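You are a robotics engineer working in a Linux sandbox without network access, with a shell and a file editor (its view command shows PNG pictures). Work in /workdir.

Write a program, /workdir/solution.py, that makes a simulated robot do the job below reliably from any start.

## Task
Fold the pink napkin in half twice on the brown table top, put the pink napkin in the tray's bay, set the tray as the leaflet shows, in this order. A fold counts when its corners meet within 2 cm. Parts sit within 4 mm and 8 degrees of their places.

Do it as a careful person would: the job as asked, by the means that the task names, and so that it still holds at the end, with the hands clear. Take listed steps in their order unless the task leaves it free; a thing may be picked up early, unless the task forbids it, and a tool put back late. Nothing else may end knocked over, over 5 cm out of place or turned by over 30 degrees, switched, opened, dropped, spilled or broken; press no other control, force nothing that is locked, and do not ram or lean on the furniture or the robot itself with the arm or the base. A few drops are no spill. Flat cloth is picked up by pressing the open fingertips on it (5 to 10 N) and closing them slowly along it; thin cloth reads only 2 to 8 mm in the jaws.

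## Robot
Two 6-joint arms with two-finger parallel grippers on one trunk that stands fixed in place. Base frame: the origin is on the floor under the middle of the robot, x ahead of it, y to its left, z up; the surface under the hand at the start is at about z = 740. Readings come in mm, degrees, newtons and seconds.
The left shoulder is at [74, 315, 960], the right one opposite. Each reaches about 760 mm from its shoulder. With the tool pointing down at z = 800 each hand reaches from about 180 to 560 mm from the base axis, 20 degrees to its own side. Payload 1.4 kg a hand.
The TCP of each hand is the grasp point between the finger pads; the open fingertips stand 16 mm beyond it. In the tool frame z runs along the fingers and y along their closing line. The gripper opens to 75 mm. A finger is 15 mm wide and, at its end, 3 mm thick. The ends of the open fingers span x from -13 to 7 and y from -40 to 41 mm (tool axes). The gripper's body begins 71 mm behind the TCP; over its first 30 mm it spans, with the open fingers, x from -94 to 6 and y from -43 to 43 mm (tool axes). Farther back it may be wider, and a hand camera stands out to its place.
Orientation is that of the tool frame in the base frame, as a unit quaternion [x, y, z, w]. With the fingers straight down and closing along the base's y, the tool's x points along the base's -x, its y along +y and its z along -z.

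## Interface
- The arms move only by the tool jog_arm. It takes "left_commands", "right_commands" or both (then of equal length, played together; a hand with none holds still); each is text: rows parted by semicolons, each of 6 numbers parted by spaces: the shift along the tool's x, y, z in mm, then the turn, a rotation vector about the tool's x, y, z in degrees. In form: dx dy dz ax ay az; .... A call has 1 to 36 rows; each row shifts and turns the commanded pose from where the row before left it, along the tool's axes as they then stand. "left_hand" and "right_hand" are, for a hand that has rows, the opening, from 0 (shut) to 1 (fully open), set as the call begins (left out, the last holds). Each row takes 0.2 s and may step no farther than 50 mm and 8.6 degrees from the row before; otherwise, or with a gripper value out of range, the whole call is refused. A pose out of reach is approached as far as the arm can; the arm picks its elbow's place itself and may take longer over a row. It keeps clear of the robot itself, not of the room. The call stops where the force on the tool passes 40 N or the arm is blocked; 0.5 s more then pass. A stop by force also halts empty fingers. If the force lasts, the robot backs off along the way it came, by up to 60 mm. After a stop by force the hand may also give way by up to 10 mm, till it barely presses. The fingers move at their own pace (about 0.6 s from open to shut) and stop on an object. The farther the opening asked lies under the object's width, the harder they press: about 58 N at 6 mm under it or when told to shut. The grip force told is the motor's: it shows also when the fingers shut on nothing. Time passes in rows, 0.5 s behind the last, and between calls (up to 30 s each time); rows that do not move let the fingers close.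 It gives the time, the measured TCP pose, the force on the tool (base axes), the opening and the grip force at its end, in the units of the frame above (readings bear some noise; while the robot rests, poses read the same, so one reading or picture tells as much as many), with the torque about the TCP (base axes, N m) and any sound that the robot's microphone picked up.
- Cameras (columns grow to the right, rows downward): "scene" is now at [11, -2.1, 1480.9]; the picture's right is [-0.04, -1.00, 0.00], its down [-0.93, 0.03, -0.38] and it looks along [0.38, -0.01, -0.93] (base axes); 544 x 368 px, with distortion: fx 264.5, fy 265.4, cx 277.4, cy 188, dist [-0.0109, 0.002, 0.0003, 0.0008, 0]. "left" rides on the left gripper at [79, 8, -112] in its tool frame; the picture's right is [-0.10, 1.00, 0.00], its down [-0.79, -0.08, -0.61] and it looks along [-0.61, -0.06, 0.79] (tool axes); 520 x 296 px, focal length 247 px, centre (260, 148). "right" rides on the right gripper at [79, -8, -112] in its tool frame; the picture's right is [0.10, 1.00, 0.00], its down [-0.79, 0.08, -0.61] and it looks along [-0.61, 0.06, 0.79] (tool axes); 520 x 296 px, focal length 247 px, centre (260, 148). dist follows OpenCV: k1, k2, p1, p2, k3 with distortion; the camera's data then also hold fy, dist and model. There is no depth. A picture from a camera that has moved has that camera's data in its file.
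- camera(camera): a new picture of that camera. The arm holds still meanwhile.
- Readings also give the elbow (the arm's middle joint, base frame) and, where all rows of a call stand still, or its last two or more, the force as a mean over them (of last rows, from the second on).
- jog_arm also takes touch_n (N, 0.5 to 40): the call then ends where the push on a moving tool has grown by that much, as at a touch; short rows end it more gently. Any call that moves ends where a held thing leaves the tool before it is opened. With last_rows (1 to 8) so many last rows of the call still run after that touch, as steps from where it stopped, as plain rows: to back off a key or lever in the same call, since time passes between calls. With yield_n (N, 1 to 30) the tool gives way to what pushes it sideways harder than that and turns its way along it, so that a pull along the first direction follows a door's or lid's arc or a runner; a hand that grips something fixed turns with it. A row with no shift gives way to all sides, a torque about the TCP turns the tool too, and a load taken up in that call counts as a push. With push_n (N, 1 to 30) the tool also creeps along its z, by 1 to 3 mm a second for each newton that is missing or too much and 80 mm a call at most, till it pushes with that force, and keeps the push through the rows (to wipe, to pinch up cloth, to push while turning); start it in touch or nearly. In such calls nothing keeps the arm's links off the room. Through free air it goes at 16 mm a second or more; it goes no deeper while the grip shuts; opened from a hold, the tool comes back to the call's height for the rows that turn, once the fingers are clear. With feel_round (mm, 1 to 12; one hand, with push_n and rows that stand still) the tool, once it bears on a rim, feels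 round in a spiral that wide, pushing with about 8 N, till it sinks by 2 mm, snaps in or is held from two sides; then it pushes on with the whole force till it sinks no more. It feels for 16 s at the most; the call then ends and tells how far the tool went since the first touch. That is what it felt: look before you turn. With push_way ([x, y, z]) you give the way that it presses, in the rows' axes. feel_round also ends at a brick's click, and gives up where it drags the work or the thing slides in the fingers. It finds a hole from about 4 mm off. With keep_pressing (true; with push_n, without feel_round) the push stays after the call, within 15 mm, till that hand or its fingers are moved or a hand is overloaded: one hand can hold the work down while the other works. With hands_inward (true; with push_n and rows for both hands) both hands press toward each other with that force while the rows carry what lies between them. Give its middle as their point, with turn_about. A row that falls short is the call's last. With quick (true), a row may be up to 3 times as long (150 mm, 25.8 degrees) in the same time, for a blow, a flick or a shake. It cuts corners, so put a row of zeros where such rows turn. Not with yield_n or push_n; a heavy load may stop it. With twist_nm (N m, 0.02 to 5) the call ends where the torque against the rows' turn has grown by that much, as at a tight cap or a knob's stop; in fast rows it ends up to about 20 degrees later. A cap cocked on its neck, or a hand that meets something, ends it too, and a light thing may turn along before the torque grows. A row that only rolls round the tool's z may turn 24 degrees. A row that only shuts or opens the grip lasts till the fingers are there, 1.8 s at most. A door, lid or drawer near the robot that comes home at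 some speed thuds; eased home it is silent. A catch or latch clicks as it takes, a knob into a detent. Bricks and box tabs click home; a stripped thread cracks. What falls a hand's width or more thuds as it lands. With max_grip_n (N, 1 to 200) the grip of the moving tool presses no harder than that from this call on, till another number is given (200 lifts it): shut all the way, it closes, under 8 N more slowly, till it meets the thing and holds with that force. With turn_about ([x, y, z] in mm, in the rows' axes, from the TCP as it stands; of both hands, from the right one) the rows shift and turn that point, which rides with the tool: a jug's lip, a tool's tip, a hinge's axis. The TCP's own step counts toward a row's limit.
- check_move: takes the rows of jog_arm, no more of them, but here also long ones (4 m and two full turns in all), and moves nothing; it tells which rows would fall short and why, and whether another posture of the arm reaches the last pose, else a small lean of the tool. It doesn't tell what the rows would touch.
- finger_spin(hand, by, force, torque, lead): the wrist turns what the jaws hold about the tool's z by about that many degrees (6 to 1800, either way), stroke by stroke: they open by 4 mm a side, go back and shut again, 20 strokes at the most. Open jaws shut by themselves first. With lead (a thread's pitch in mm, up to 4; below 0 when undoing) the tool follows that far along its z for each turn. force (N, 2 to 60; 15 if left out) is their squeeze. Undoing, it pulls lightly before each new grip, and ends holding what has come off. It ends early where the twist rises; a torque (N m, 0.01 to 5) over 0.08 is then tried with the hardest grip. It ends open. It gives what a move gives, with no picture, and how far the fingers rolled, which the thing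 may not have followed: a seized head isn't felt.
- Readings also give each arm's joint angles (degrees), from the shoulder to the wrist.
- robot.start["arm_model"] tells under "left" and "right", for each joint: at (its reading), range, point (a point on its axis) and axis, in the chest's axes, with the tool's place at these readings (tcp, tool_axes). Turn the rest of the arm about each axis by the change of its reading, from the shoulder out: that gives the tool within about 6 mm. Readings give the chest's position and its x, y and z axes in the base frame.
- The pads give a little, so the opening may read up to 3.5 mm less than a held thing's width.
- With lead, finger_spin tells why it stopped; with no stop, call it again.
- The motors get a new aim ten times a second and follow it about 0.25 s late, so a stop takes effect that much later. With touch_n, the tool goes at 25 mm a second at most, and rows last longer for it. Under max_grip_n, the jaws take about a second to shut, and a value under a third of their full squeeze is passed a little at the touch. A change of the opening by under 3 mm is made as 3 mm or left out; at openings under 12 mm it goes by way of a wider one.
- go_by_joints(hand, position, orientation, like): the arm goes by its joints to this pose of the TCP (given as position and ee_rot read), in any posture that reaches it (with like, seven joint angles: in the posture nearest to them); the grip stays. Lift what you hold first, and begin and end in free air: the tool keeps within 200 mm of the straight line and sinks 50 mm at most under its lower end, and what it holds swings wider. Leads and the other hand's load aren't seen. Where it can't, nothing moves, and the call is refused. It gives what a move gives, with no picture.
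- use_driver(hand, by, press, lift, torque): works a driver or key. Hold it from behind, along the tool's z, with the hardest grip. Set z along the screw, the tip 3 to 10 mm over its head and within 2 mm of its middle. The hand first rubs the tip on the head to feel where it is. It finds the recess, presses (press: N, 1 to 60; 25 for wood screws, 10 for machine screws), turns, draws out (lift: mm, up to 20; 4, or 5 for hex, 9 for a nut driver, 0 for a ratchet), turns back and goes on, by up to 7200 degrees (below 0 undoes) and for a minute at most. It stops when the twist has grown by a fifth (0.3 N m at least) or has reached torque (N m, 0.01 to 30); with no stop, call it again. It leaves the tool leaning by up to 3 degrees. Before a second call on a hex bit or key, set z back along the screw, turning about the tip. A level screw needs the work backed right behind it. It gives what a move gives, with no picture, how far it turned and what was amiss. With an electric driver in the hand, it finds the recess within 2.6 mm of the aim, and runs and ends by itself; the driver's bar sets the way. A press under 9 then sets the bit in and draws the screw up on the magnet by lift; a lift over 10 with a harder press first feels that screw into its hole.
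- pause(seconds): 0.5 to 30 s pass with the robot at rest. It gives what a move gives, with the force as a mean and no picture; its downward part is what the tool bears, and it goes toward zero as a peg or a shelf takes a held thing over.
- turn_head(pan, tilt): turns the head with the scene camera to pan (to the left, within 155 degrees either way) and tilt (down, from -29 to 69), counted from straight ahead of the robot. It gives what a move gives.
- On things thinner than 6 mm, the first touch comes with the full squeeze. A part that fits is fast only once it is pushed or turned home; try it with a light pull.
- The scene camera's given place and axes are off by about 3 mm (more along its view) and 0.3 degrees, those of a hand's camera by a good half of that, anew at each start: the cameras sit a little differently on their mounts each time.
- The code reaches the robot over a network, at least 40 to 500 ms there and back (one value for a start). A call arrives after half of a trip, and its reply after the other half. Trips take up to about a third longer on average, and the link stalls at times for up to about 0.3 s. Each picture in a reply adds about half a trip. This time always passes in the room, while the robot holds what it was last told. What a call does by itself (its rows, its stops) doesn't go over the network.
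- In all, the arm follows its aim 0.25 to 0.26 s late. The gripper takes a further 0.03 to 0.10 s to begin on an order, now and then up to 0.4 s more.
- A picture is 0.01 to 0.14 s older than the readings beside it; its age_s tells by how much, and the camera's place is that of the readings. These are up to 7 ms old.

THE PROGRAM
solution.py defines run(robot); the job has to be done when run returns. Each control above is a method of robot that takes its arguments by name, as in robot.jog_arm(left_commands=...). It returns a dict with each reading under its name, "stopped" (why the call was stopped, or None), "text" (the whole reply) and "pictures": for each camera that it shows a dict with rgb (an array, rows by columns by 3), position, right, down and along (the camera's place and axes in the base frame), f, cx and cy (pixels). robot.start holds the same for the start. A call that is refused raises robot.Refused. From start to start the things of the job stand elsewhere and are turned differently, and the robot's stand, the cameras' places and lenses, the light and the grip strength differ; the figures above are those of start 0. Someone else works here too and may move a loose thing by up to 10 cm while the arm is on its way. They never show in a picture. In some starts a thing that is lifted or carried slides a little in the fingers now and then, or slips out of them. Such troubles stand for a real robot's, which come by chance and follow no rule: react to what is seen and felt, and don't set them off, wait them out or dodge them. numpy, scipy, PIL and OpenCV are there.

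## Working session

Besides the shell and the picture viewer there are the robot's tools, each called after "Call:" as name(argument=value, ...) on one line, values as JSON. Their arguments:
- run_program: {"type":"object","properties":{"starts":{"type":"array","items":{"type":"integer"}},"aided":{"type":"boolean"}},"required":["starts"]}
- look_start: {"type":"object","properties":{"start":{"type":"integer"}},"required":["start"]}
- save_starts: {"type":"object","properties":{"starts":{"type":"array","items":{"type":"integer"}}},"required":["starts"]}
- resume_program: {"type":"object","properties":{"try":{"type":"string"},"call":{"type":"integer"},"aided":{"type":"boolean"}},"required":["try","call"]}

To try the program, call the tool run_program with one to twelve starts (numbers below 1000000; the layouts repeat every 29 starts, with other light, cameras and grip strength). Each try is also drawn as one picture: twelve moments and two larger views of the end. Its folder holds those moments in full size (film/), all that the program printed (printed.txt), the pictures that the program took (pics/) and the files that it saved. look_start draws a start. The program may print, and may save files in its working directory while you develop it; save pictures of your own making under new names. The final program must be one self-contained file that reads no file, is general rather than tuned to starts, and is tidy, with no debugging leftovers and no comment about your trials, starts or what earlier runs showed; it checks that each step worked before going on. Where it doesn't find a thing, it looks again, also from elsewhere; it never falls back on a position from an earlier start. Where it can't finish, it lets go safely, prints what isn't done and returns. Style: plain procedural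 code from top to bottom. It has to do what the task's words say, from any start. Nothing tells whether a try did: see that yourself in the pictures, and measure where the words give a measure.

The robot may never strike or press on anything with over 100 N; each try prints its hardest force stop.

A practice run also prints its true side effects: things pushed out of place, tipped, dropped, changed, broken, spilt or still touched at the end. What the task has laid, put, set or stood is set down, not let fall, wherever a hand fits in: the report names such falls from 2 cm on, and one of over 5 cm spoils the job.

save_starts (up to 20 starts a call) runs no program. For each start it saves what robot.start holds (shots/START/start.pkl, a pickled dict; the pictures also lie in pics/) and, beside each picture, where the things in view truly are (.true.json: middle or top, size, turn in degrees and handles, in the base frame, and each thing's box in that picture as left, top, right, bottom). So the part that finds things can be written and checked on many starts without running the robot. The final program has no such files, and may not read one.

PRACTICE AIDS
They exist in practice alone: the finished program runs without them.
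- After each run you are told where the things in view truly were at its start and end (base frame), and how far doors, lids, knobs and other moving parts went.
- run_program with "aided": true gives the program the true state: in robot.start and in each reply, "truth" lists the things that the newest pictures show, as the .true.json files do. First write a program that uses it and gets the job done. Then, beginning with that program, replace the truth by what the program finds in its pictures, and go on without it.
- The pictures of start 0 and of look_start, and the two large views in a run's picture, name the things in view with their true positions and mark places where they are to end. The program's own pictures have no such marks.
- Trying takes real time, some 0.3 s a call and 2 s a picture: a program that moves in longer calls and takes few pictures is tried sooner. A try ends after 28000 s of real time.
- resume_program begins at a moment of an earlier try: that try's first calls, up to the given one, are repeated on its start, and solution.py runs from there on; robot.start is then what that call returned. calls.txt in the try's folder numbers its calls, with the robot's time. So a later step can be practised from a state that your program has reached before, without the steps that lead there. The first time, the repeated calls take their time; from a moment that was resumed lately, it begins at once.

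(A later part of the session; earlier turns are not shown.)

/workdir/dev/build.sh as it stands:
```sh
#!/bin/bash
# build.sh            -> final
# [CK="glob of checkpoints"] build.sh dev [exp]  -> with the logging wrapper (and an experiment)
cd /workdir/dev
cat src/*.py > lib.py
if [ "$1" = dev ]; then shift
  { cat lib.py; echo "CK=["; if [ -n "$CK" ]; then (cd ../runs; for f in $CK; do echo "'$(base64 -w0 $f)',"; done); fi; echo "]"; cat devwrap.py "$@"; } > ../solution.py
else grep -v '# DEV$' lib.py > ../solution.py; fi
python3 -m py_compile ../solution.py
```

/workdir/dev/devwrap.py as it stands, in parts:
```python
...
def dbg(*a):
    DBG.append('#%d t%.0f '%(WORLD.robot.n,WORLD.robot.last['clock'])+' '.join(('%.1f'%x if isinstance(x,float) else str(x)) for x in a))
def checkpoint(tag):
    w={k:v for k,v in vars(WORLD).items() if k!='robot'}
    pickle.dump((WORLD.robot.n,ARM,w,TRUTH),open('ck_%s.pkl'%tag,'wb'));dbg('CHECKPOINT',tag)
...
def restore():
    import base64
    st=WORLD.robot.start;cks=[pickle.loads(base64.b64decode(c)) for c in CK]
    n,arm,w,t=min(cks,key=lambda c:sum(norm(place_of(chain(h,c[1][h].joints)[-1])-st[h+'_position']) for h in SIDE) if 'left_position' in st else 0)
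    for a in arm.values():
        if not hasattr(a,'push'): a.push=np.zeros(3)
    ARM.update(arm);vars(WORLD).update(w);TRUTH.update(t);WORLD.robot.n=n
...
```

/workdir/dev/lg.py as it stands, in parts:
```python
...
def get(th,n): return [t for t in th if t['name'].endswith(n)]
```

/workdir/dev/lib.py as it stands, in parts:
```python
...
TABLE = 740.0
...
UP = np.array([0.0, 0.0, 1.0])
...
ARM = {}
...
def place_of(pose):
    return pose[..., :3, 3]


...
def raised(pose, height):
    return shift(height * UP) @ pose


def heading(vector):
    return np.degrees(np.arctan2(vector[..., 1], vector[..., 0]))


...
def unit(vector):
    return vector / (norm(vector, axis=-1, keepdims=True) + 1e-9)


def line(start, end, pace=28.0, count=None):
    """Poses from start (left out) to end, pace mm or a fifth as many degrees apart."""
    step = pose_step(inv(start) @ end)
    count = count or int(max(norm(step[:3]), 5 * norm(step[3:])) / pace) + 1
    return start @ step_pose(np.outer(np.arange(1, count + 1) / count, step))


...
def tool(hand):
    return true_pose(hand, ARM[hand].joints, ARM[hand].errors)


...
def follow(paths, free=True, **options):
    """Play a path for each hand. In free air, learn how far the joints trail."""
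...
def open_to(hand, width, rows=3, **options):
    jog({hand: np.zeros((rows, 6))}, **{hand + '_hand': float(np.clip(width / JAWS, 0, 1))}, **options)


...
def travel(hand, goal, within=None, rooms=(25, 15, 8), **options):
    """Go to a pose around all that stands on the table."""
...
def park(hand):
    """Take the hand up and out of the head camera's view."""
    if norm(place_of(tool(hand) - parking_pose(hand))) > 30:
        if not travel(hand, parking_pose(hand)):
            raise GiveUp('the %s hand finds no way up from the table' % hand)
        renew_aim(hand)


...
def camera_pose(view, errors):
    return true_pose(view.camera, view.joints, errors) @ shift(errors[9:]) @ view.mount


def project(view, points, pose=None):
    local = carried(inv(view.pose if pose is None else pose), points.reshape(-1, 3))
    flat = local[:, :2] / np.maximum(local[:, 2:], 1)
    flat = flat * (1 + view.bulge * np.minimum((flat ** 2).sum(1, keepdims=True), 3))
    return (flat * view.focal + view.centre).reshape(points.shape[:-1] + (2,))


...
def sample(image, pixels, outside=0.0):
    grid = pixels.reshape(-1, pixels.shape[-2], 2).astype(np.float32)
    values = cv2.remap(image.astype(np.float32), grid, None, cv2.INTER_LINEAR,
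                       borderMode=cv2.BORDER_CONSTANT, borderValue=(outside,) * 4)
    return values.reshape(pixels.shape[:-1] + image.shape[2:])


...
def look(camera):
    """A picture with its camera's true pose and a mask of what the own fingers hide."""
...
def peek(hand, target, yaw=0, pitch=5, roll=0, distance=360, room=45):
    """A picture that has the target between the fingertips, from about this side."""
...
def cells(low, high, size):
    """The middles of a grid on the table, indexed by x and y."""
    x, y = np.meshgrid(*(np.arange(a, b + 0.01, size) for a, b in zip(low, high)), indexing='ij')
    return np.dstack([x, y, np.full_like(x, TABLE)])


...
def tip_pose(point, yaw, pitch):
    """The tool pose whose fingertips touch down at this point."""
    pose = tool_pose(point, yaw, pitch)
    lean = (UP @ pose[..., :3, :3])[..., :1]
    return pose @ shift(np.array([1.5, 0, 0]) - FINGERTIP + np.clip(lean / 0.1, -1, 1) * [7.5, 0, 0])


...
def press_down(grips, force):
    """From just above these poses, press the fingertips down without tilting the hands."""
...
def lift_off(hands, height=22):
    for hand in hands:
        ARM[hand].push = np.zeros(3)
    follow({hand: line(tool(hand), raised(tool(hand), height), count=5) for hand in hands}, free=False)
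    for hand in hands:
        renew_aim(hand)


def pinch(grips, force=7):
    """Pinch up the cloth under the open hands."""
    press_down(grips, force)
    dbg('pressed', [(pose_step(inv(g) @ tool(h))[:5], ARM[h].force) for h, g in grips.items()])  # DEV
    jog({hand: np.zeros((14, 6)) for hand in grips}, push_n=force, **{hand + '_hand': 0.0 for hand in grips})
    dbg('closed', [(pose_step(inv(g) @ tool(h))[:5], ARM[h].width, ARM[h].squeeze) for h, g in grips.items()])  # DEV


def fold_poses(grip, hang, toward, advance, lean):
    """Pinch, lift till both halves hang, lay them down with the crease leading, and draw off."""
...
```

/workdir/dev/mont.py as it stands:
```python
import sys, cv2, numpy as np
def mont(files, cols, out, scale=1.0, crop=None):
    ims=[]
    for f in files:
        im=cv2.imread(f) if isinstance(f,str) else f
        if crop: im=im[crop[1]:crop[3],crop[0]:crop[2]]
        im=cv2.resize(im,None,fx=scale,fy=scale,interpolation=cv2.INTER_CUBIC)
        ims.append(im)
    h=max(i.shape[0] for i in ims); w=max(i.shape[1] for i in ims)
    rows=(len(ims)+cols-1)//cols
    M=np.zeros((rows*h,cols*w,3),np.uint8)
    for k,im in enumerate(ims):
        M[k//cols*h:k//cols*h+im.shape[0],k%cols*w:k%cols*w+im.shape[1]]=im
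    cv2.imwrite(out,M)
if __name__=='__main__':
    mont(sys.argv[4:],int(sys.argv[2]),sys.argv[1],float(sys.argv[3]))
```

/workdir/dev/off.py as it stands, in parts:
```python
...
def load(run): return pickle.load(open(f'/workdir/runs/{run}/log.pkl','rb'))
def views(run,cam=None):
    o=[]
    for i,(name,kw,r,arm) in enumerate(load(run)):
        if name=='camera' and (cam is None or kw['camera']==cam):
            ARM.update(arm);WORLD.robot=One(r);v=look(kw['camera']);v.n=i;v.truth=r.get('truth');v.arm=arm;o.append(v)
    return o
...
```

```bash
cd /workdir/runs; cat 024*/dbg.txt 025*/dbg.txt; ls 024*/pics; python3 ../dev/mont.py ../dev/m.png 3 1 $(ls 024*/pics/*.png | tail -12)
```

```text
#42 t83 seen [[294.0, 122.0], [296.0, -201.0], [618.0, -199.0], [614.0, 118.0]]
#42 t83 fold plan [35.  35.   0.  10.  30.  30.  17.9] room 15.6
#50 t106 pressed [(array([ 0.2, -1.3,  2.4,  0.4,  0.1]), array([-1.1,  1.1,  8.2])), (array([-2.2, -2.1,  2. ,  0.1, -0.5]), array([1.5, 1.2, 8.3]))]
#51 t110 closed [(array([-0.1, -0.2,  2.6,  0.2, -0. ]), 1.7, 55.2), (array([-1.5, -1.4,  2.4,  0.1, -0. ]), 7.0, 36.6)]
#51 t110 lens near far left right [324. 323. 282. 269.]
#57 t119 hang NAP [[484, 117, 741], [482, -181, 741], [493, -214, 764], [508, 106, 747]] top 905.0 open 0.1
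#65 t144 folded NAP [[488, 121, 741], [465, -163, 741], [474, -215, 741], [485, 108, 742]] top 756.0 open 0.5
#65 t144 GAPS [285. 336.  13.  53. 272. 323.]
#65 t144 CHECKPOINT fold1
#66 t144 seen [[334.0, 105.0], [341.0, -210.0], [475.0, -210.0], [487.0, 118.0]]
#66 t144 turn right 89.5 pitch 0
#78 t172 slid NAP [[564, 6, 741], [360, -198, 741], [331, -240, 741], [552, -19, 741]] top 758.0 open 0.5
#78 t172 GAPS [288. 339.  28.  51. 262. 313.]
#79 t172 seen [[444.0, 89.0], [259.0, -160.0], [332.0, -234.0], [562.0, 9.0]]
#79 t172 turn right 49.9 pitch 0
#90 t196 slid NAP [[568, -52, 741], [310, -183, 741], [267, -212, 742], [547, -75, 741]] top 762.0 open 0.5
#90 t196 GAPS [289. 341.  31.  52. 260. 312.]
#91 t196 seen [[259.0, -58.0], [266.0, -208.0], [566.0, -50.0], [479.0, 64.0]]
#91 t196 turn right 28.3 pitch 0
#105 t220 slid NAP [[548, -122, 741], [265, -169, 743], [237, -177, 698], [517, -141, 741]] top 756.0 open 0.5
#105 t220 GAPS [287. 316.  36.  29. 254. 282.]
#105 t220 CHECKPOINT turned
#106 t220 seen [[258.0, -27.0], [272.0, -198.0], [547.0, -119.0], [503.0, 16.0]]
#106 t220 fold plan [25.  25.  30.  30.   0.  30.  20.8] room 17.9
#117 t243 pressed [(array([0.7, 0.9, 2. , 0. , 0.2]), array([-1.5,  2.3, 12.4])), (array([ 1. ,  1.6,  1.3, -0.6,  0.3]), array([ 0. , -2. , 13.4]))]
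#118 t251 closed [(array([-0.4,  2.7,  2.3, -0.4,  0.2]), 2.8, 7.8), (array([ 0.8, -1. ,  1.3,  0. ,  0. ]), 2.9, 21.7)]
#118 t251 lens near far left right [235. 247.  38.  50.]
#120 t252 REFUSED go_by_joints it found no way there; nothing moved
#121 t252 REFUSED go_by_joints it found no way there; nothing moved
#124 t258 hang NAP [[501, -115, 741], [454, -122, 741], [410, -136, 743], [532, -126, 774]] top 879.0 open 0.2
#132 t282 folded NAP [[500, -117, 752], [451, -119, 741], [405, -135, 741], [468, -134, 752]] top 776.0 open 0.2
#132 t282 GAPS [49. 97. 36. 49. 23. 63.]
#132 t282 CHECKPOINT fold2
#133 t282 seen [[331.0, -17.0], [365.0, -164.0], [506.0, -119.0], [445.0, 18.0]]
#42 t88 seen [[339.0, 206.0], [347.0, -114.0], [659.0, -110.0], [656.0, 209.0]]
#42 t88 fold plan [35.  35.   0.  10.  30.  30.  26.3] room 17.5
#54 t113 pressed [(array([ 0.1, -1.1,  1.4,  0.5, -0.1]), array([ 0.8, -1.7,  9.5])), (array([-1.3,  0.9,  1.9,  0.1, -0.1]), array([ 1.1, -0.6,  7.6]))]
#55 t122 closed [(array([ 0.1, -1.5,  1.4,  0.8, -0. ]), 2.2, 20.7), (array([-2. ,  3.1,  1.9, -0.4, -0.3]), 4.4, 6.6)]
#55 t122 lens near far left right [324. 323. 263. 268.]
#61 t132 hang NAP [[484, 220, 776], [487, -97, 753], [510, -110, 746], [497, 203, 748]] top 901.0 open 0.1
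#69 t156 folded NAP [[444, 226, 741], [479, -95, 741], [491, -109, 742], [483, 214, 741]] top 764.0 open 0.5
#69 t156 GAPS [323. 338.  41.  18. 309. 323.]
#69 t156 CHECKPOINT fold1
#70 t156 seen [[339.0, 202.0], [344.0, -114.0], [496.0, -107.0], [486.0, 207.0]]
#70 t156 turn left -88.6 pitch 0
#81 t186 slid NAP [[339, 167, 741], [502, -104, 741], [519, -113, 741], [380, 175, 741]] top 766.0 open 0.5
#81 t186 GAPS [316. 333.  42.  19. 305. 320.]
#82 t186 seen [[267.0, 94.0], [370.0, -146.0], [521.0, -114.0], [383.0, 171.0]]
#82 t186 turn left -65.5 pitch 0
#93 t213 slid NAP [[239, 110, 730], [519, -37, 741], [535, -22, 742], [260, 138, 741]] top 775.0 open 0.5
#93 t213 GAPS [316. 324.  35.  22. 313. 318.]
#94 t213 seen [[267.0, 131.0], [260.0, -26.0], [428.0, -140.0], [536.0, -28.0]]
#94 t213 turn right -32.0 pitch 0
#104 t236 slid NAP [[243, 97, 707], [527, 3, 741], [539, 22, 742], [240, 125, 728]] top 763.0 open 0.5
#104 t236 GAPS [299. 305.  28.  22. 312. 316.]
#104 t236 CHECKPOINT turned
#105 t236 seen [[259.0, 119.0], [260.0, -36.0], [460.0, -123.0], [536.0, 20.0]]
#105 t236 fold plan [25.  25.  30.  30.   0.  30.  32.5] room 17.9
#118 t261 pressed [(array([ 0.2, -2.9, -0.6,  0.4, -0.4]), array([ 0.5,  3. , 14. ])), (array([ 2.8,  2.4, -1. , -0.6,  0.6]), array([-1.1, -4.7, 12.5]))]
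#119 t270 closed [(array([ 1.2, -2. , -1.2,  0.3, -0.4]), 3.8, 19.1), (array([ 1. ,  1.4, -0.2, -0.2,  0.1]), 6.5, 30.3)]
#119 t270 lens near far left right [253. 247.  23.  22.]
#121 t272 REFUSED go_by_joints it found no way there; nothing moved
#122 t272 REFUSED go_by_joints it found no way there; nothing moved
#125 t278 hang NAP [[457, 19, 741], [532, -13, 745], [556, 4, 747], [473, 35, 741]] top 894.0 open 0.1
#133 t307 folded NAP [[450, 21, 741], [497, 7, 746], [511, 36, 744], [466, 30, 741]] top 783.0 open 0.2
#133 t307 GAPS [49. 63. 18. 32. 39. 45.]
#133 t307 CHECKPOINT fold2
#134 t307 seen [[391.0, 102.0], [340.0, -56.0], [446.0, -118.0], [511.0, 37.0]]
055_scene.json
055_scene.png
071_left.json
071_left.png
072_right.json
072_right.png
075_left.json
075_left.png
086_scene.json
086_scene.png
102_scene.json
102_scene.png
116_scene.json
116_scene.png
133_scene.json
133_scene.png
151_left.json
151_left.png
152_right.json
152_right.png
154_left.json
154_left.png
164_scene.json
164_scene.png
166_right.json
166_right.png
```

View /workdir/dev/m.png

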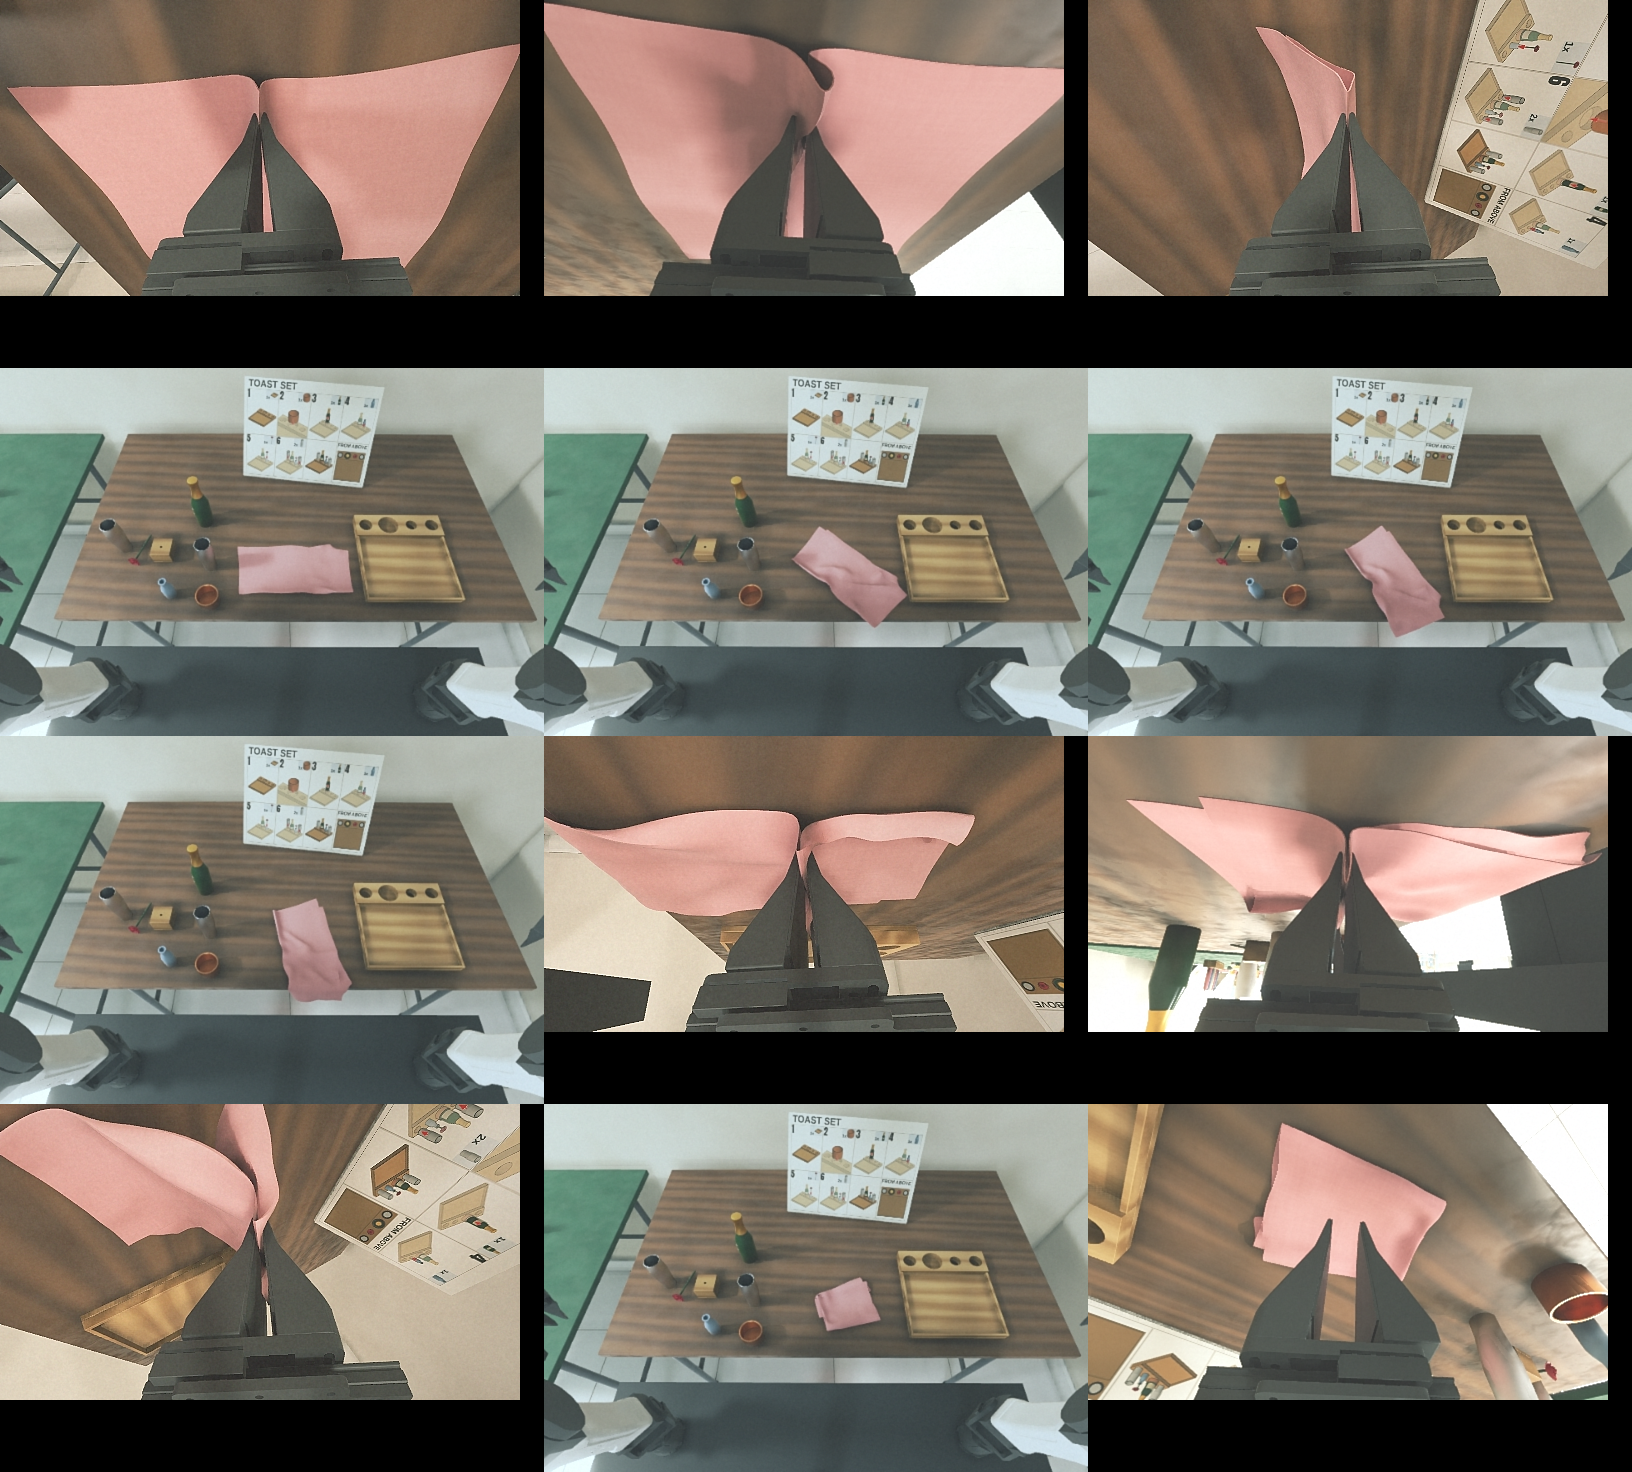

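```bash
cd /workdir/dev; cat > t.py <<'E'
from off import *
ims=[]
for run in ['013_start20','014_start2','013_start18','014_start11']:
    V=views(run);ck=pickle.load(open(f'/workdir/runs/{run}/ck_cal.pkl','rb'));C=np.array(ck[3]['napkin']['own_corners']);m=C.mean(0)
    v=[v for v in V if v.camera=='left'][0];v.pose=camera_pose(v,ck[1]['left'].errors)
    g=cells(m[:2]-200,m[:2]+200,1)[::-1,::-1]+1.5*UP
    im=sample(v.rgb,project(v,g))[...,::-1].astype(np.uint8).copy()
    px=(m[:2]+200-C[:,:2])[:,::-1]
    cv2.polylines(im,[px.round().astype(np.int32)],True,(0,255,0),1);ims.append(im)
mont(ims,4,'m.png',1)
E
python3 t.py
```

```text
(no output)
```

View /workdir/dev/m.png

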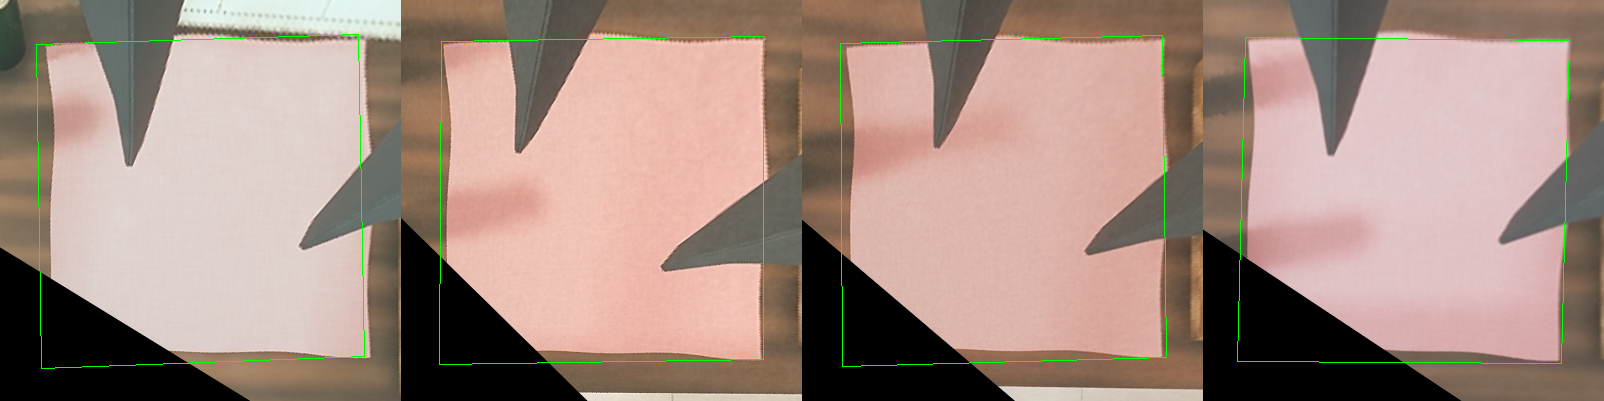

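```bash
cd /workdir/runs; python3 ../dev/mont.py ../dev/m.png 2 1.3 $(ls 025*/pics/*.png | head -5 | tail -4); cat > ../dev/t.py <<'E'
from off import *
for run in ['024_start2','025_start20']:
    print(run)
    for i,(name,kw,r,arm) in enumerate(load(run)[:20]):
        t=[t for t in r.get('truth') or [] if 'napkin' in t['name']]
        if t and i>7: print(i,name[:6],np.array(t[0]['own_corners']).astype(int).tolist(),t[0]['top_z'],r.get('left_gripper_width'),r.get('right_gripper_width'))
E
cd ../dev; python3 t.py
```

```text
024_start2
8 jog_ar [[290, 119, 741], [295, -205, 741], [618, -205, 742], [613, 117, 741]] 742.0 55.0 55.0
9 jog_ar [[290, 119, 741], [295, -205, 741], [617, -205, 742], [613, 117, 741]] 742.0 55.0 55.0
10 jog_ar [[312, 118, 741], [317, -206, 741], [586, -211, 742], [594, 112, 741]] 768.0 1.7 7.0
11 jog_ar [[311, 118, 741], [319, -206, 741], [586, -211, 742], [594, 112, 741]] 772.0 1.7 7.0
12 go_by_ [[311, 118, 741], [319, -206, 741], [586, -211, 742], [594, 112, 741]] 772.0 1.7 7.0
13 go_by_ [[311, 118, 741], [319, -206, 741], [586, -211, 742], [594, 112, 741]] 772.0 1.7 7.0
14 camera [[311, 118, 741], [319, -206, 741], [586, -211, 742], [594, 112, 741]] 772.0 None None
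15 camera [[311, 118, 741], [319, -206, 741], [586, -211, 742], [594, 112, 741]] 772.0 None None
16 jog_ar [[484, 117, 741], [482, -181, 741], [493, -214, 764], [508, 106, 747]] 905.0 1.7 7.0
17 camera [[484, 117, 741], [482, -181, 741], [494, -214, 764], [508, 106, 747]] 905.0 None None
18 jog_ar [[490, 121, 741], [465, -162, 741], [475, -214, 741], [485, 109, 742]] 767.0 1.7 7.0
19 jog_ar [[488, 121, 741], [465, -163, 741], [476, -214, 741], [484, 108, 742]] 763.0 15.7 15.8
025_start20
8 jog_ar [[335, 209, 741], [347, -114, 741], [669, -108, 742], [659, 214, 741]] 742.0 55.0 55.0
9 jog_ar [[335, 209, 741], [347, -114, 741], [669, -108, 742], [659, 214, 741]] 742.0 55.0 55.0
10 jog_ar [[335, 209, 741], [347, -114, 741], [669, -108, 742], [659, 214, 741]] 742.0 55.0 55.0
11 jog_ar [[335, 209, 741], [347, -114, 741], [669, -108, 742], [659, 214, 741]] 742.0 55.0 55.0
12 jog_ar [[335, 209, 741], [347, -114, 741], [669, -108, 742], [659, 214, 741]] 742.0 55.0 55.0
13 jog_ar [[335, 209, 741], [347, -114, 741], [669, -108, 742], [659, 214, 741]] 742.0 55.0 55.0
14 jog_ar [[368, 211, 741], [377, -113, 741], [645, -108, 742], [631, 215, 741]] 765.0 2.2 4.4
15 jog_ar [[373, 213, 741], [377, -111, 741], [641, -108, 742], [631, 215, 741]] 776.0 2.2 1.8
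16 go_by_ [[373, 213, 741], [377, -111, 741], [641, -108, 742], [631, 215, 741]] 776.0 2.2 1.8
17 go_by_ [[373, 213, 741], [377, -111, 741], [641, -108, 742], [631, 215, 741]] 776.0 2.2 1.8
18 camera [[373, 213, 741], [377, -111, 741], [641, -108, 742], [631, 215, 741]] 776.0 None None
19 camera [[373, 213, 741], [377, -111, 741], [641, -108, 742], [631, 215, 741]] 776.0 None None
```

View /workdir/dev/m.png

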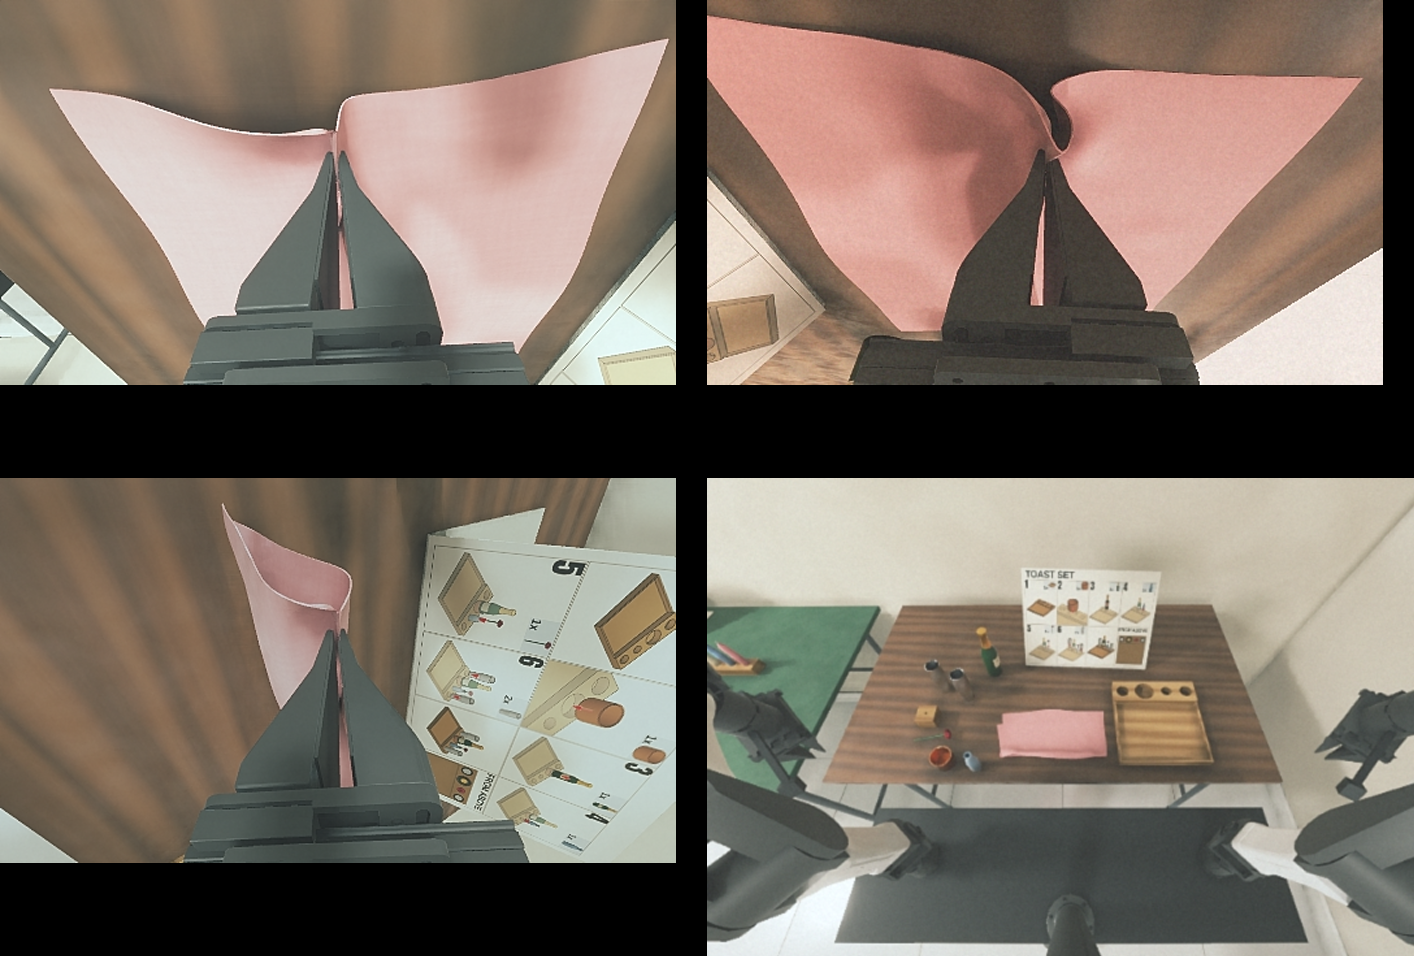

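```bash
cd /workdir/dev; cat > x8.py <<'E'

def C(): return np.array(TRUTH['napkin']['own_corners'])
def drag(h,k,inset,by,force,w=0,yaw=0,pitch=10):
    c=C();p=np.r_[c[k,:2]+inset,TABLE+2];a=tip_pose(p,yaw,pitch);b=tip_pose(p+[*by,0],yaw,pitch)
    open_to(h,w)
    if not travel(h,raised(a,28),within=2): dbg('no way');return
    press_down({h:a},force);f=ARM[h].force.copy();t0=place_of(tool(h))
    follow({h:raised(line(a,b,3),-2)},free=False);f2=ARM[h].force.copy();t1=place_of(tool(h))
    lift_off([h],50);look(h)
    dbg('k',k,inset,by,'F',force,f,f2,'tool',t1-t0,'moved',(C()-c)[:,:2].astype(int).tolist(),'top',TRUTH['napkin']['top_z']-740)
def body(robot):
    restore()
    drag('left',3,[-20,-20],[20,0],1)
    drag('left',3,[-20,-20],[-20,0],1)
    drag('left',3,[-20,-20],[-20,10],4)
    drag('left',3,[-20,-20],[20,0],4)
    drag('right',2,[-20,20],[20,0],8)
    drag('right',2,[-20,20],[-20,0],8)
    drag('right',2,[-20,20],[0,20],2)
    drag('right',2,[-20,20],[0,-20],2)
E
CK="025*/ck_fold1.pkl" ./build.sh dev x8.py
```

```text
(no output)
```

Call:
resume_program(try="025_start20", call=69, aided=true)

```text
start 20: the program ran to its end; ended at 272 s after 79 calls; force stops 0; side effects: none; picture: runs/026_start20/film.png
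truly, at the start (base frame, mm): pink napkin middle [507.0, 47.0, 740.0], its own corners [[335.0, 209.0, 741.0], [347.0, -114.0, 741.0], [669.0, -108.0, 742.0], [659.0, 214.0, 741.0]], 100% lying open; brown table top top [640.0, 50.0, 740.0], turned -90.0 degrees; tray's bay top [415.0, -275.0, 748.0], turned -90.0 degrees; toasting flute middle [548.0, 333.0, 799.0], turned 32.0 degrees; copper bottle sleeve middle [320.0, 359.0, 762.0], turned 152.0 degrees; slim vase middle [305.0, 267.0, 782.0], turned 170.0 degrees; toasting flute middle [582.0, 415.0, 799.0], turned -24.0 degrees; small sparkling wine bottle middle [657.0, 259.0, 832.0], turned 19.0 degrees; silk rose middle [396.0, 414.0, 749.0], turned 11.0 degrees; rose block middle [460.0, 435.0, 761.0], turned -90.0 degrees; oak toast tray middle [450.0, -275.0, 754.0], turned -90.0 degrees
truly, at the end (base frame, mm): pink napkin middle [407.0, 43.0, 743.0], its own corners [[450.0, 218.0, 741.0], [476.0, -103.0, 741.0], [488.0, -122.0, 741.0], [499.0, 200.0, 741.0]], 55% lying open; brown table top top [640.0, 50.0, 740.0], turned -90.0 degrees; tray's bay top [415.0, -275.0, 748.0], turned -90.0 degrees; toasting flute middle [548.0, 333.0, 799.0], turned 32.0 degrees; copper bottle sleeve middle [320.0, 359.0, 762.0], turned 152.0 degrees; slim vase middle [305.0, 267.0, 782.0], turned 170.0 degrees; toasting flute middle [582.0, 415.0, 799.0], turned -24.0 degrees; small sparkling wine bottle middle [657.0, 259.0, 832.0], turned 19.0 degrees; silk rose middle [396.0, 414.0, 749.0], turned 11.0 degrees; oak toast tray middle [450.0, -275.0, 754.0], turned -90.0 degrees; rose block middle [460.0, 435.0, 761.0], turned -90.0 degrees; leaflet middle [770.0, -62.0, 873.0], turned -93.0 degrees
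```

```bash
cd /workdir/runs; cat 026*/dbg.txt 026*/printed.txt; python3 ../dev/mont.py ../dev/m.png 4 0.75 $(ls 026*/pics/*.png | tail -8)
```

```text
#78 t172 k 3 [-20, -20] [20, 0] F 1 [-1.3 -0.5  4.1] [-1.6  0.2  1.4] tool [20.2 -4.   0.2] moved [[0, 0], [0, 0], [-1, -5], [19, -7]] top 28.0
#89 t186 k 3 [-20, -20] [-20, 0] F 1 [-2.1  1.   2.2] [ 1.7 -0.1  1.7] tool [-13.5   0.5   0.7] moved [[0, 0], [0, 0], [1, 1], [-10, 1]] top 27.0
#98 t199 k 3 [-20, -20] [-20, 10] F 4 [0.  0.4 2.4] [ 2.1 -1.4  4.4] tool [-9.1  4.5  0.1] moved [[0, 0], [0, 0], [1, 3], [-7, 4]] top 27.0
#107 t212 k 3 [-20, -20] [20, 0] F 4 [0.1 0.5 6.5] [-2.6 -0.1  4.3] tool [11.   1.3 -0.3] moved [[0, 0], [0, 0], [0, 0], [9, -2]] top 28.0
#116 t228 k 2 [-20, 20] [20, 0] F 8 [-1.3  0.   8.4] [-2.9 -0.6  9.2] tool [ 2.2 -0.9 -0.5] moved [[0, 0], [0, 0], [-1, -1], [0, 0]] top 28.0
#128 t244 k 2 [-20, 20] [-20, 0] F 8 [-0.1 -0.4  9.4] [3.4 0.1 7.4] tool [-7.9  1.5  1.5] moved [[0, 0], [-3, 1], [-2, 0], [0, 0]] top 28.0
#137 t257 k 2 [-20, 20] [0, 20] F 2 [1.5 1.6 1.5] [-2.2 -1.8  2.5] tool [ 0.2 13.2 -0.6] moved [[0, 0], [1, 4], [1, 2], [0, 0]] top 28.0
#148 t272 k 2 [-20, 20] [0, -20] F 2 [-0.1 -0.9  2.5] [0.7 2.6 2. ] tool [ -0.6 -15.2   0.4] moved [[6, -8], [-1, -13], [-2, -13], [5, -10]] top 28.0
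```

View /workdir/dev/m.png

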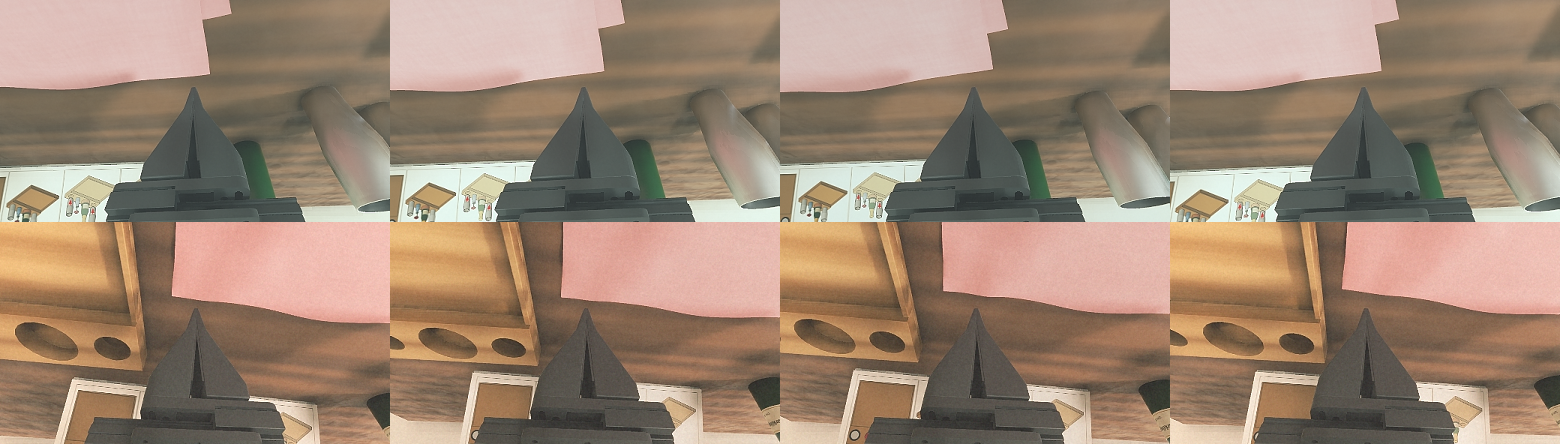

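```bash
cd /workdir/runs; python3 - <<'E'
import sys,glob;sys.path.insert(0,'../dev')
from mont import mont
f=[]
for r in ['024*','025*','018*','019*']:
    g=[p for p in sorted(glob.glob(r+'/pics/*.png')) if 'scene' not in p and int(p.split('/')[-1][:3])>55]
    print(g[:3]);f+=g[:3]
mont(f,6,'../dev/m.png',2.0,(190,20,330,150))
E
grep -h "closed\|lens\|hang\|folded\|GAPS" 018*/dbg.txt 019*/dbg.txt 016*/dbg.txt | head -20
```

```text
['024_start2/pics/071_left.png', '024_start2/pics/072_right.png', '024_start2/pics/075_left.png']
['025_start20/pics/076_left.png', '025_start20/pics/077_right.png', '025_start20/pics/080_left.png']
['018_start23/pics/074_left.png', '018_start23/pics/075_right.png', '018_start23/pics/078_left.png']
['019_start2/pics/071_left.png', '019_start2/pics/072_right.png', '019_start2/pics/075_left.png']
#51 t126 closed [ 1.  -1.   1.1  0.3 -0. ] [-0.4  0.8  8.8] 2.2 7.6
#51 t126 closed [-0.2  0.2  0.2 -0.  -0.1] [0.8 0.8 8.1] 2.2 6.8
#56 t136 hang NAP [[523, 75, 742], [535, -248, 741], [546, -252, 741], [541, 70, 750]] top 900.0 open 0.1
#71 t158 GAPS [322. 324.   7.   2. 321. 323.]
#81 t179 closed [ 2.1 -0.6 -0.3 -0.4  0.3] [0.8 0.5 8.1] 2.5 60.1
#85 t188 hang NAP [[513, -9, 741], [512, -10, 741], [523, -33, 760], [525, 4, 761]] top 919.0 open 0.1
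#101 t213 GAPS [31. 44. 22. 45. 17. 30.]
#51 t112 closed [(array([-2.1, -1.7,  2.4,  0.4, -0.2]), 2.0, 13.9), (array([-0.3,  1.9,  1.7, -0.5, -0.1]), 2.0, 13.3)]
#57 t121 hang NAP [[504, 117, 747], [499, -195, 756], [563, -212, 784], [530, 101, 754]] top 918.0 open 0.1
#68 t143 folded NAP [[508, 125, 741], [504, -199, 741], [485, -215, 743], [506, 107, 742]] top 755.0 open 0.5
#68 t143 GAPS [324. 341.  18.  25. 306. 323.]
#84 t174 GAPS [314. 328.  14.  22. 305. 318.]
#98 t206 closed [(array([ 1.4,  0.6,  0.9, -0.3,  0.1]), 2.2, 13.0), (array([ 0.6, 11.5,  1.7, -2.4, -0.1]), 0.0, 45.8)]
```

View /workdir/dev/m.png

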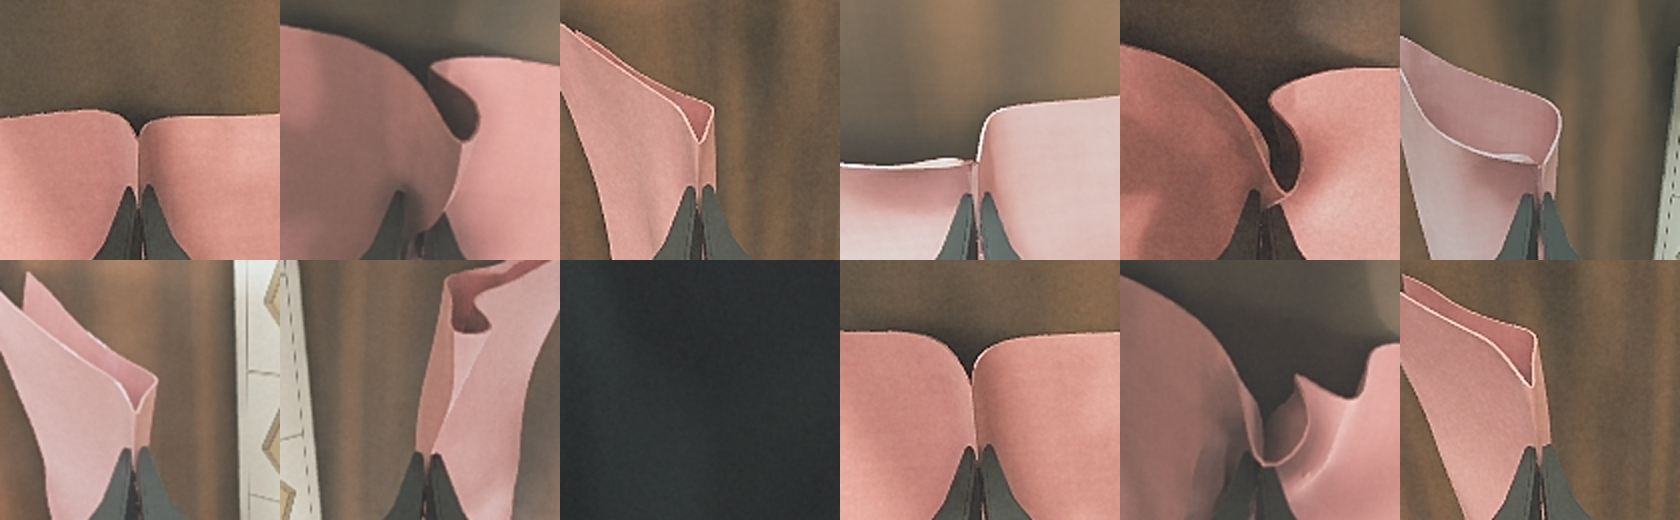

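```bash
cd /workdir/dev; cat > x9.py <<'E'

def C(): return np.array(TRUTH['napkin']['own_corners'])
def rel(tag):
    c=C();dbg(tag,'c0',c[0],'rel',(c[1:]-c[0]).astype(int).tolist(),'top',TRUTH['napkin']['top_z']-740,'max',norm(c[:,None]-c[None],axis=-1).max())
def body(robot):
    restore();park('left');park('right')
    h='right';c=C();a,b=(c[0]+c[3])/2,(c[1]+c[2])/2;along=unit(a-b);ahead=np.cross(along,UP)
    p=(a+b)/2-INSET*ahead;p[2]=TABLE+2
    g=tip_pose(p,heading(ahead),PITCH);open_to(h,W)
    if not travel(h,raised(g,28),within=2): dbg('no way');return
    pinch({h:g},FORCE);dbg('lens',norm(C()[[0,3]]-C()[[1,2]],axis=1));lift_off([h],12);look(h)
    hang=(324-W)/2;toward=-along
    k=fold_poses(g,hang,toward,110,30)
    follow({h:line(tool(h),k[1],count=14)});rel('hang');look(h)
    peek('left',p+90*UP,-20,65,0,330,20)
    follow({h:line(k[1],k[2],count=10)})
    follow({h:line(k[2],k[3],count=24)});rel('laid');look('left')
    open_to(h,20)
    follow({h:np.concatenate([line(k[3],k[4],count=6),line(k[4],k[5],count=4)])});rel('free');look('left');checkpoint('fold2')
    park('left');peek(h,C().mean(0)-50*ahead+50*toward,0,5,0,240,20)
INSET,PITCH,W,FORCE=70,15,75,9
E
CK="018*/ck_fold1.pkl" ./build.sh dev x9.py
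cat > see.sh <<'E'
#!/bin/bash
# see.sh N cols scale count : dbg of the last N runs, montage of their last pictures
cd /workdir/runs; R=$(ls -d * | tail -$1); F=
for r in $R; do echo "== $r"; cat $r/dbg.txt; tail -5 $r/printed.txt | grep -v "^$"; [ -n "$4" ] && F="$F $(ls $r/pics/*.png | tail -$4)"; done
[ -n "$4" ] && python3 ../dev/mont.py ../dev/m.png $2 $3 $F
exit 0
E
chmod +x see.sh
```

```text
(no output)
```

Call:
resume_program(try="018_start23", call=70, aided=true)

```text
start 23: the program ran to its end; ended at 227 s after 27 calls; force stops 0; side effects: none; picture: runs/027_start23/film.png
truly, at the start (base frame, mm): pink napkin middle [425.0, -96.0, 740.0], its own corners [[260.0, 74.0, 741.0], [258.0, -250.0, 741.0], [581.0, -259.0, 742.0], [584.0, 65.0, 741.0]], 100% lying open; brown table top top [590.0, -100.0, 740.0], turned -90.0 degrees; tray's bay top [365.0, -425.0, 748.0], turned -90.0 degrees; toasting flute middle [540.0, 262.0, 799.0], turned 11.0 degrees; copper bottle sleeve middle [321.0, 348.0, 762.0], turned -155.0 degrees; slim vase middle [250.0, 104.0, 782.0], turned -166.0 degrees; toasting flute middle [319.0, 106.0, 799.0], turned 24.0 degrees; small sparkling wine bottle middle [296.0, 235.0, 832.0], turned 138.0 degrees; silk rose middle [501.0, 148.0, 749.0], turned 45.0 degrees; oak toast tray middle [400.0, -425.0, 754.0], turned -90.0 degrees; rose block middle [410.0, 285.0, 761.0], turned -90.0 degrees
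truly, at the end (base frame, mm): pink napkin middle [463.0, -134.0, 747.0], its own corners [[554.0, -59.0, 741.0], [528.0, -46.0, 741.0], [548.0, -67.0, 741.0], [557.0, -96.0, 741.0]], 27% lying open; brown table top top [590.0, -100.0, 740.0], turned -90.0 degrees; tray's bay top [365.0, -425.0, 748.0], turned -90.0 degrees; toasting flute middle [540.0, 262.0, 799.0], turned 11.0 degrees; copper bottle sleeve middle [321.0, 348.0, 762.0], turned -155.0 degrees; slim vase middle [250.0, 104.0, 782.0], turned -166.0 degrees; toasting flute middle [293.0, 109.0, 801.0], turned 31.0 degrees; small sparkling wine bottle middle [296.0, 235.0, 832.0], turned 138.0 degrees; silk rose middle [501.0, 148.0, 749.0], turned 45.0 degrees; oak toast tray middle [400.0, -425.0, 754.0], turned -90.0 degrees; leaflet middle [774.0, -108.0, 873.0], turned -87.0 degrees; rose block middle [410.0, 285.0, 761.0], turned -90.0 degrees
```

```bash
/workdir/dev/see.sh 1 3 0.9 6
```

```text
== 027_start23
#79 t183 pressed [(array([ 1.6,  0. ,  0.2, -0.2,  0.2]), array([ 0.4, -1.4, 13.7]))]
#80 t191 closed [(array([ 2.4,  1. , -0.5, -0.3, -0.1]), 2.8, 26.0)]
#80 t191 lens [254.2 223.7]
#84 t198 hang c0 [543. -61. 754.] rel [[-12, 0, -13], [2, -1, 4], [-9, 5, 19]] top 164.0 max 32.5
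#89 t212 laid c0 [554. -59. 741.] rel [[-26, 13, 0], [-7, -8, 0], [-4, -20, 1]] top 37.0 max 39.7
#92 t217 free c0 [554. -59. 741.] rel [[-26, 13, 0], [-6, -8, 0], [3, -37, 0]] top 35.0 max 57.8
#93 t217 CHECKPOINT fold2
```

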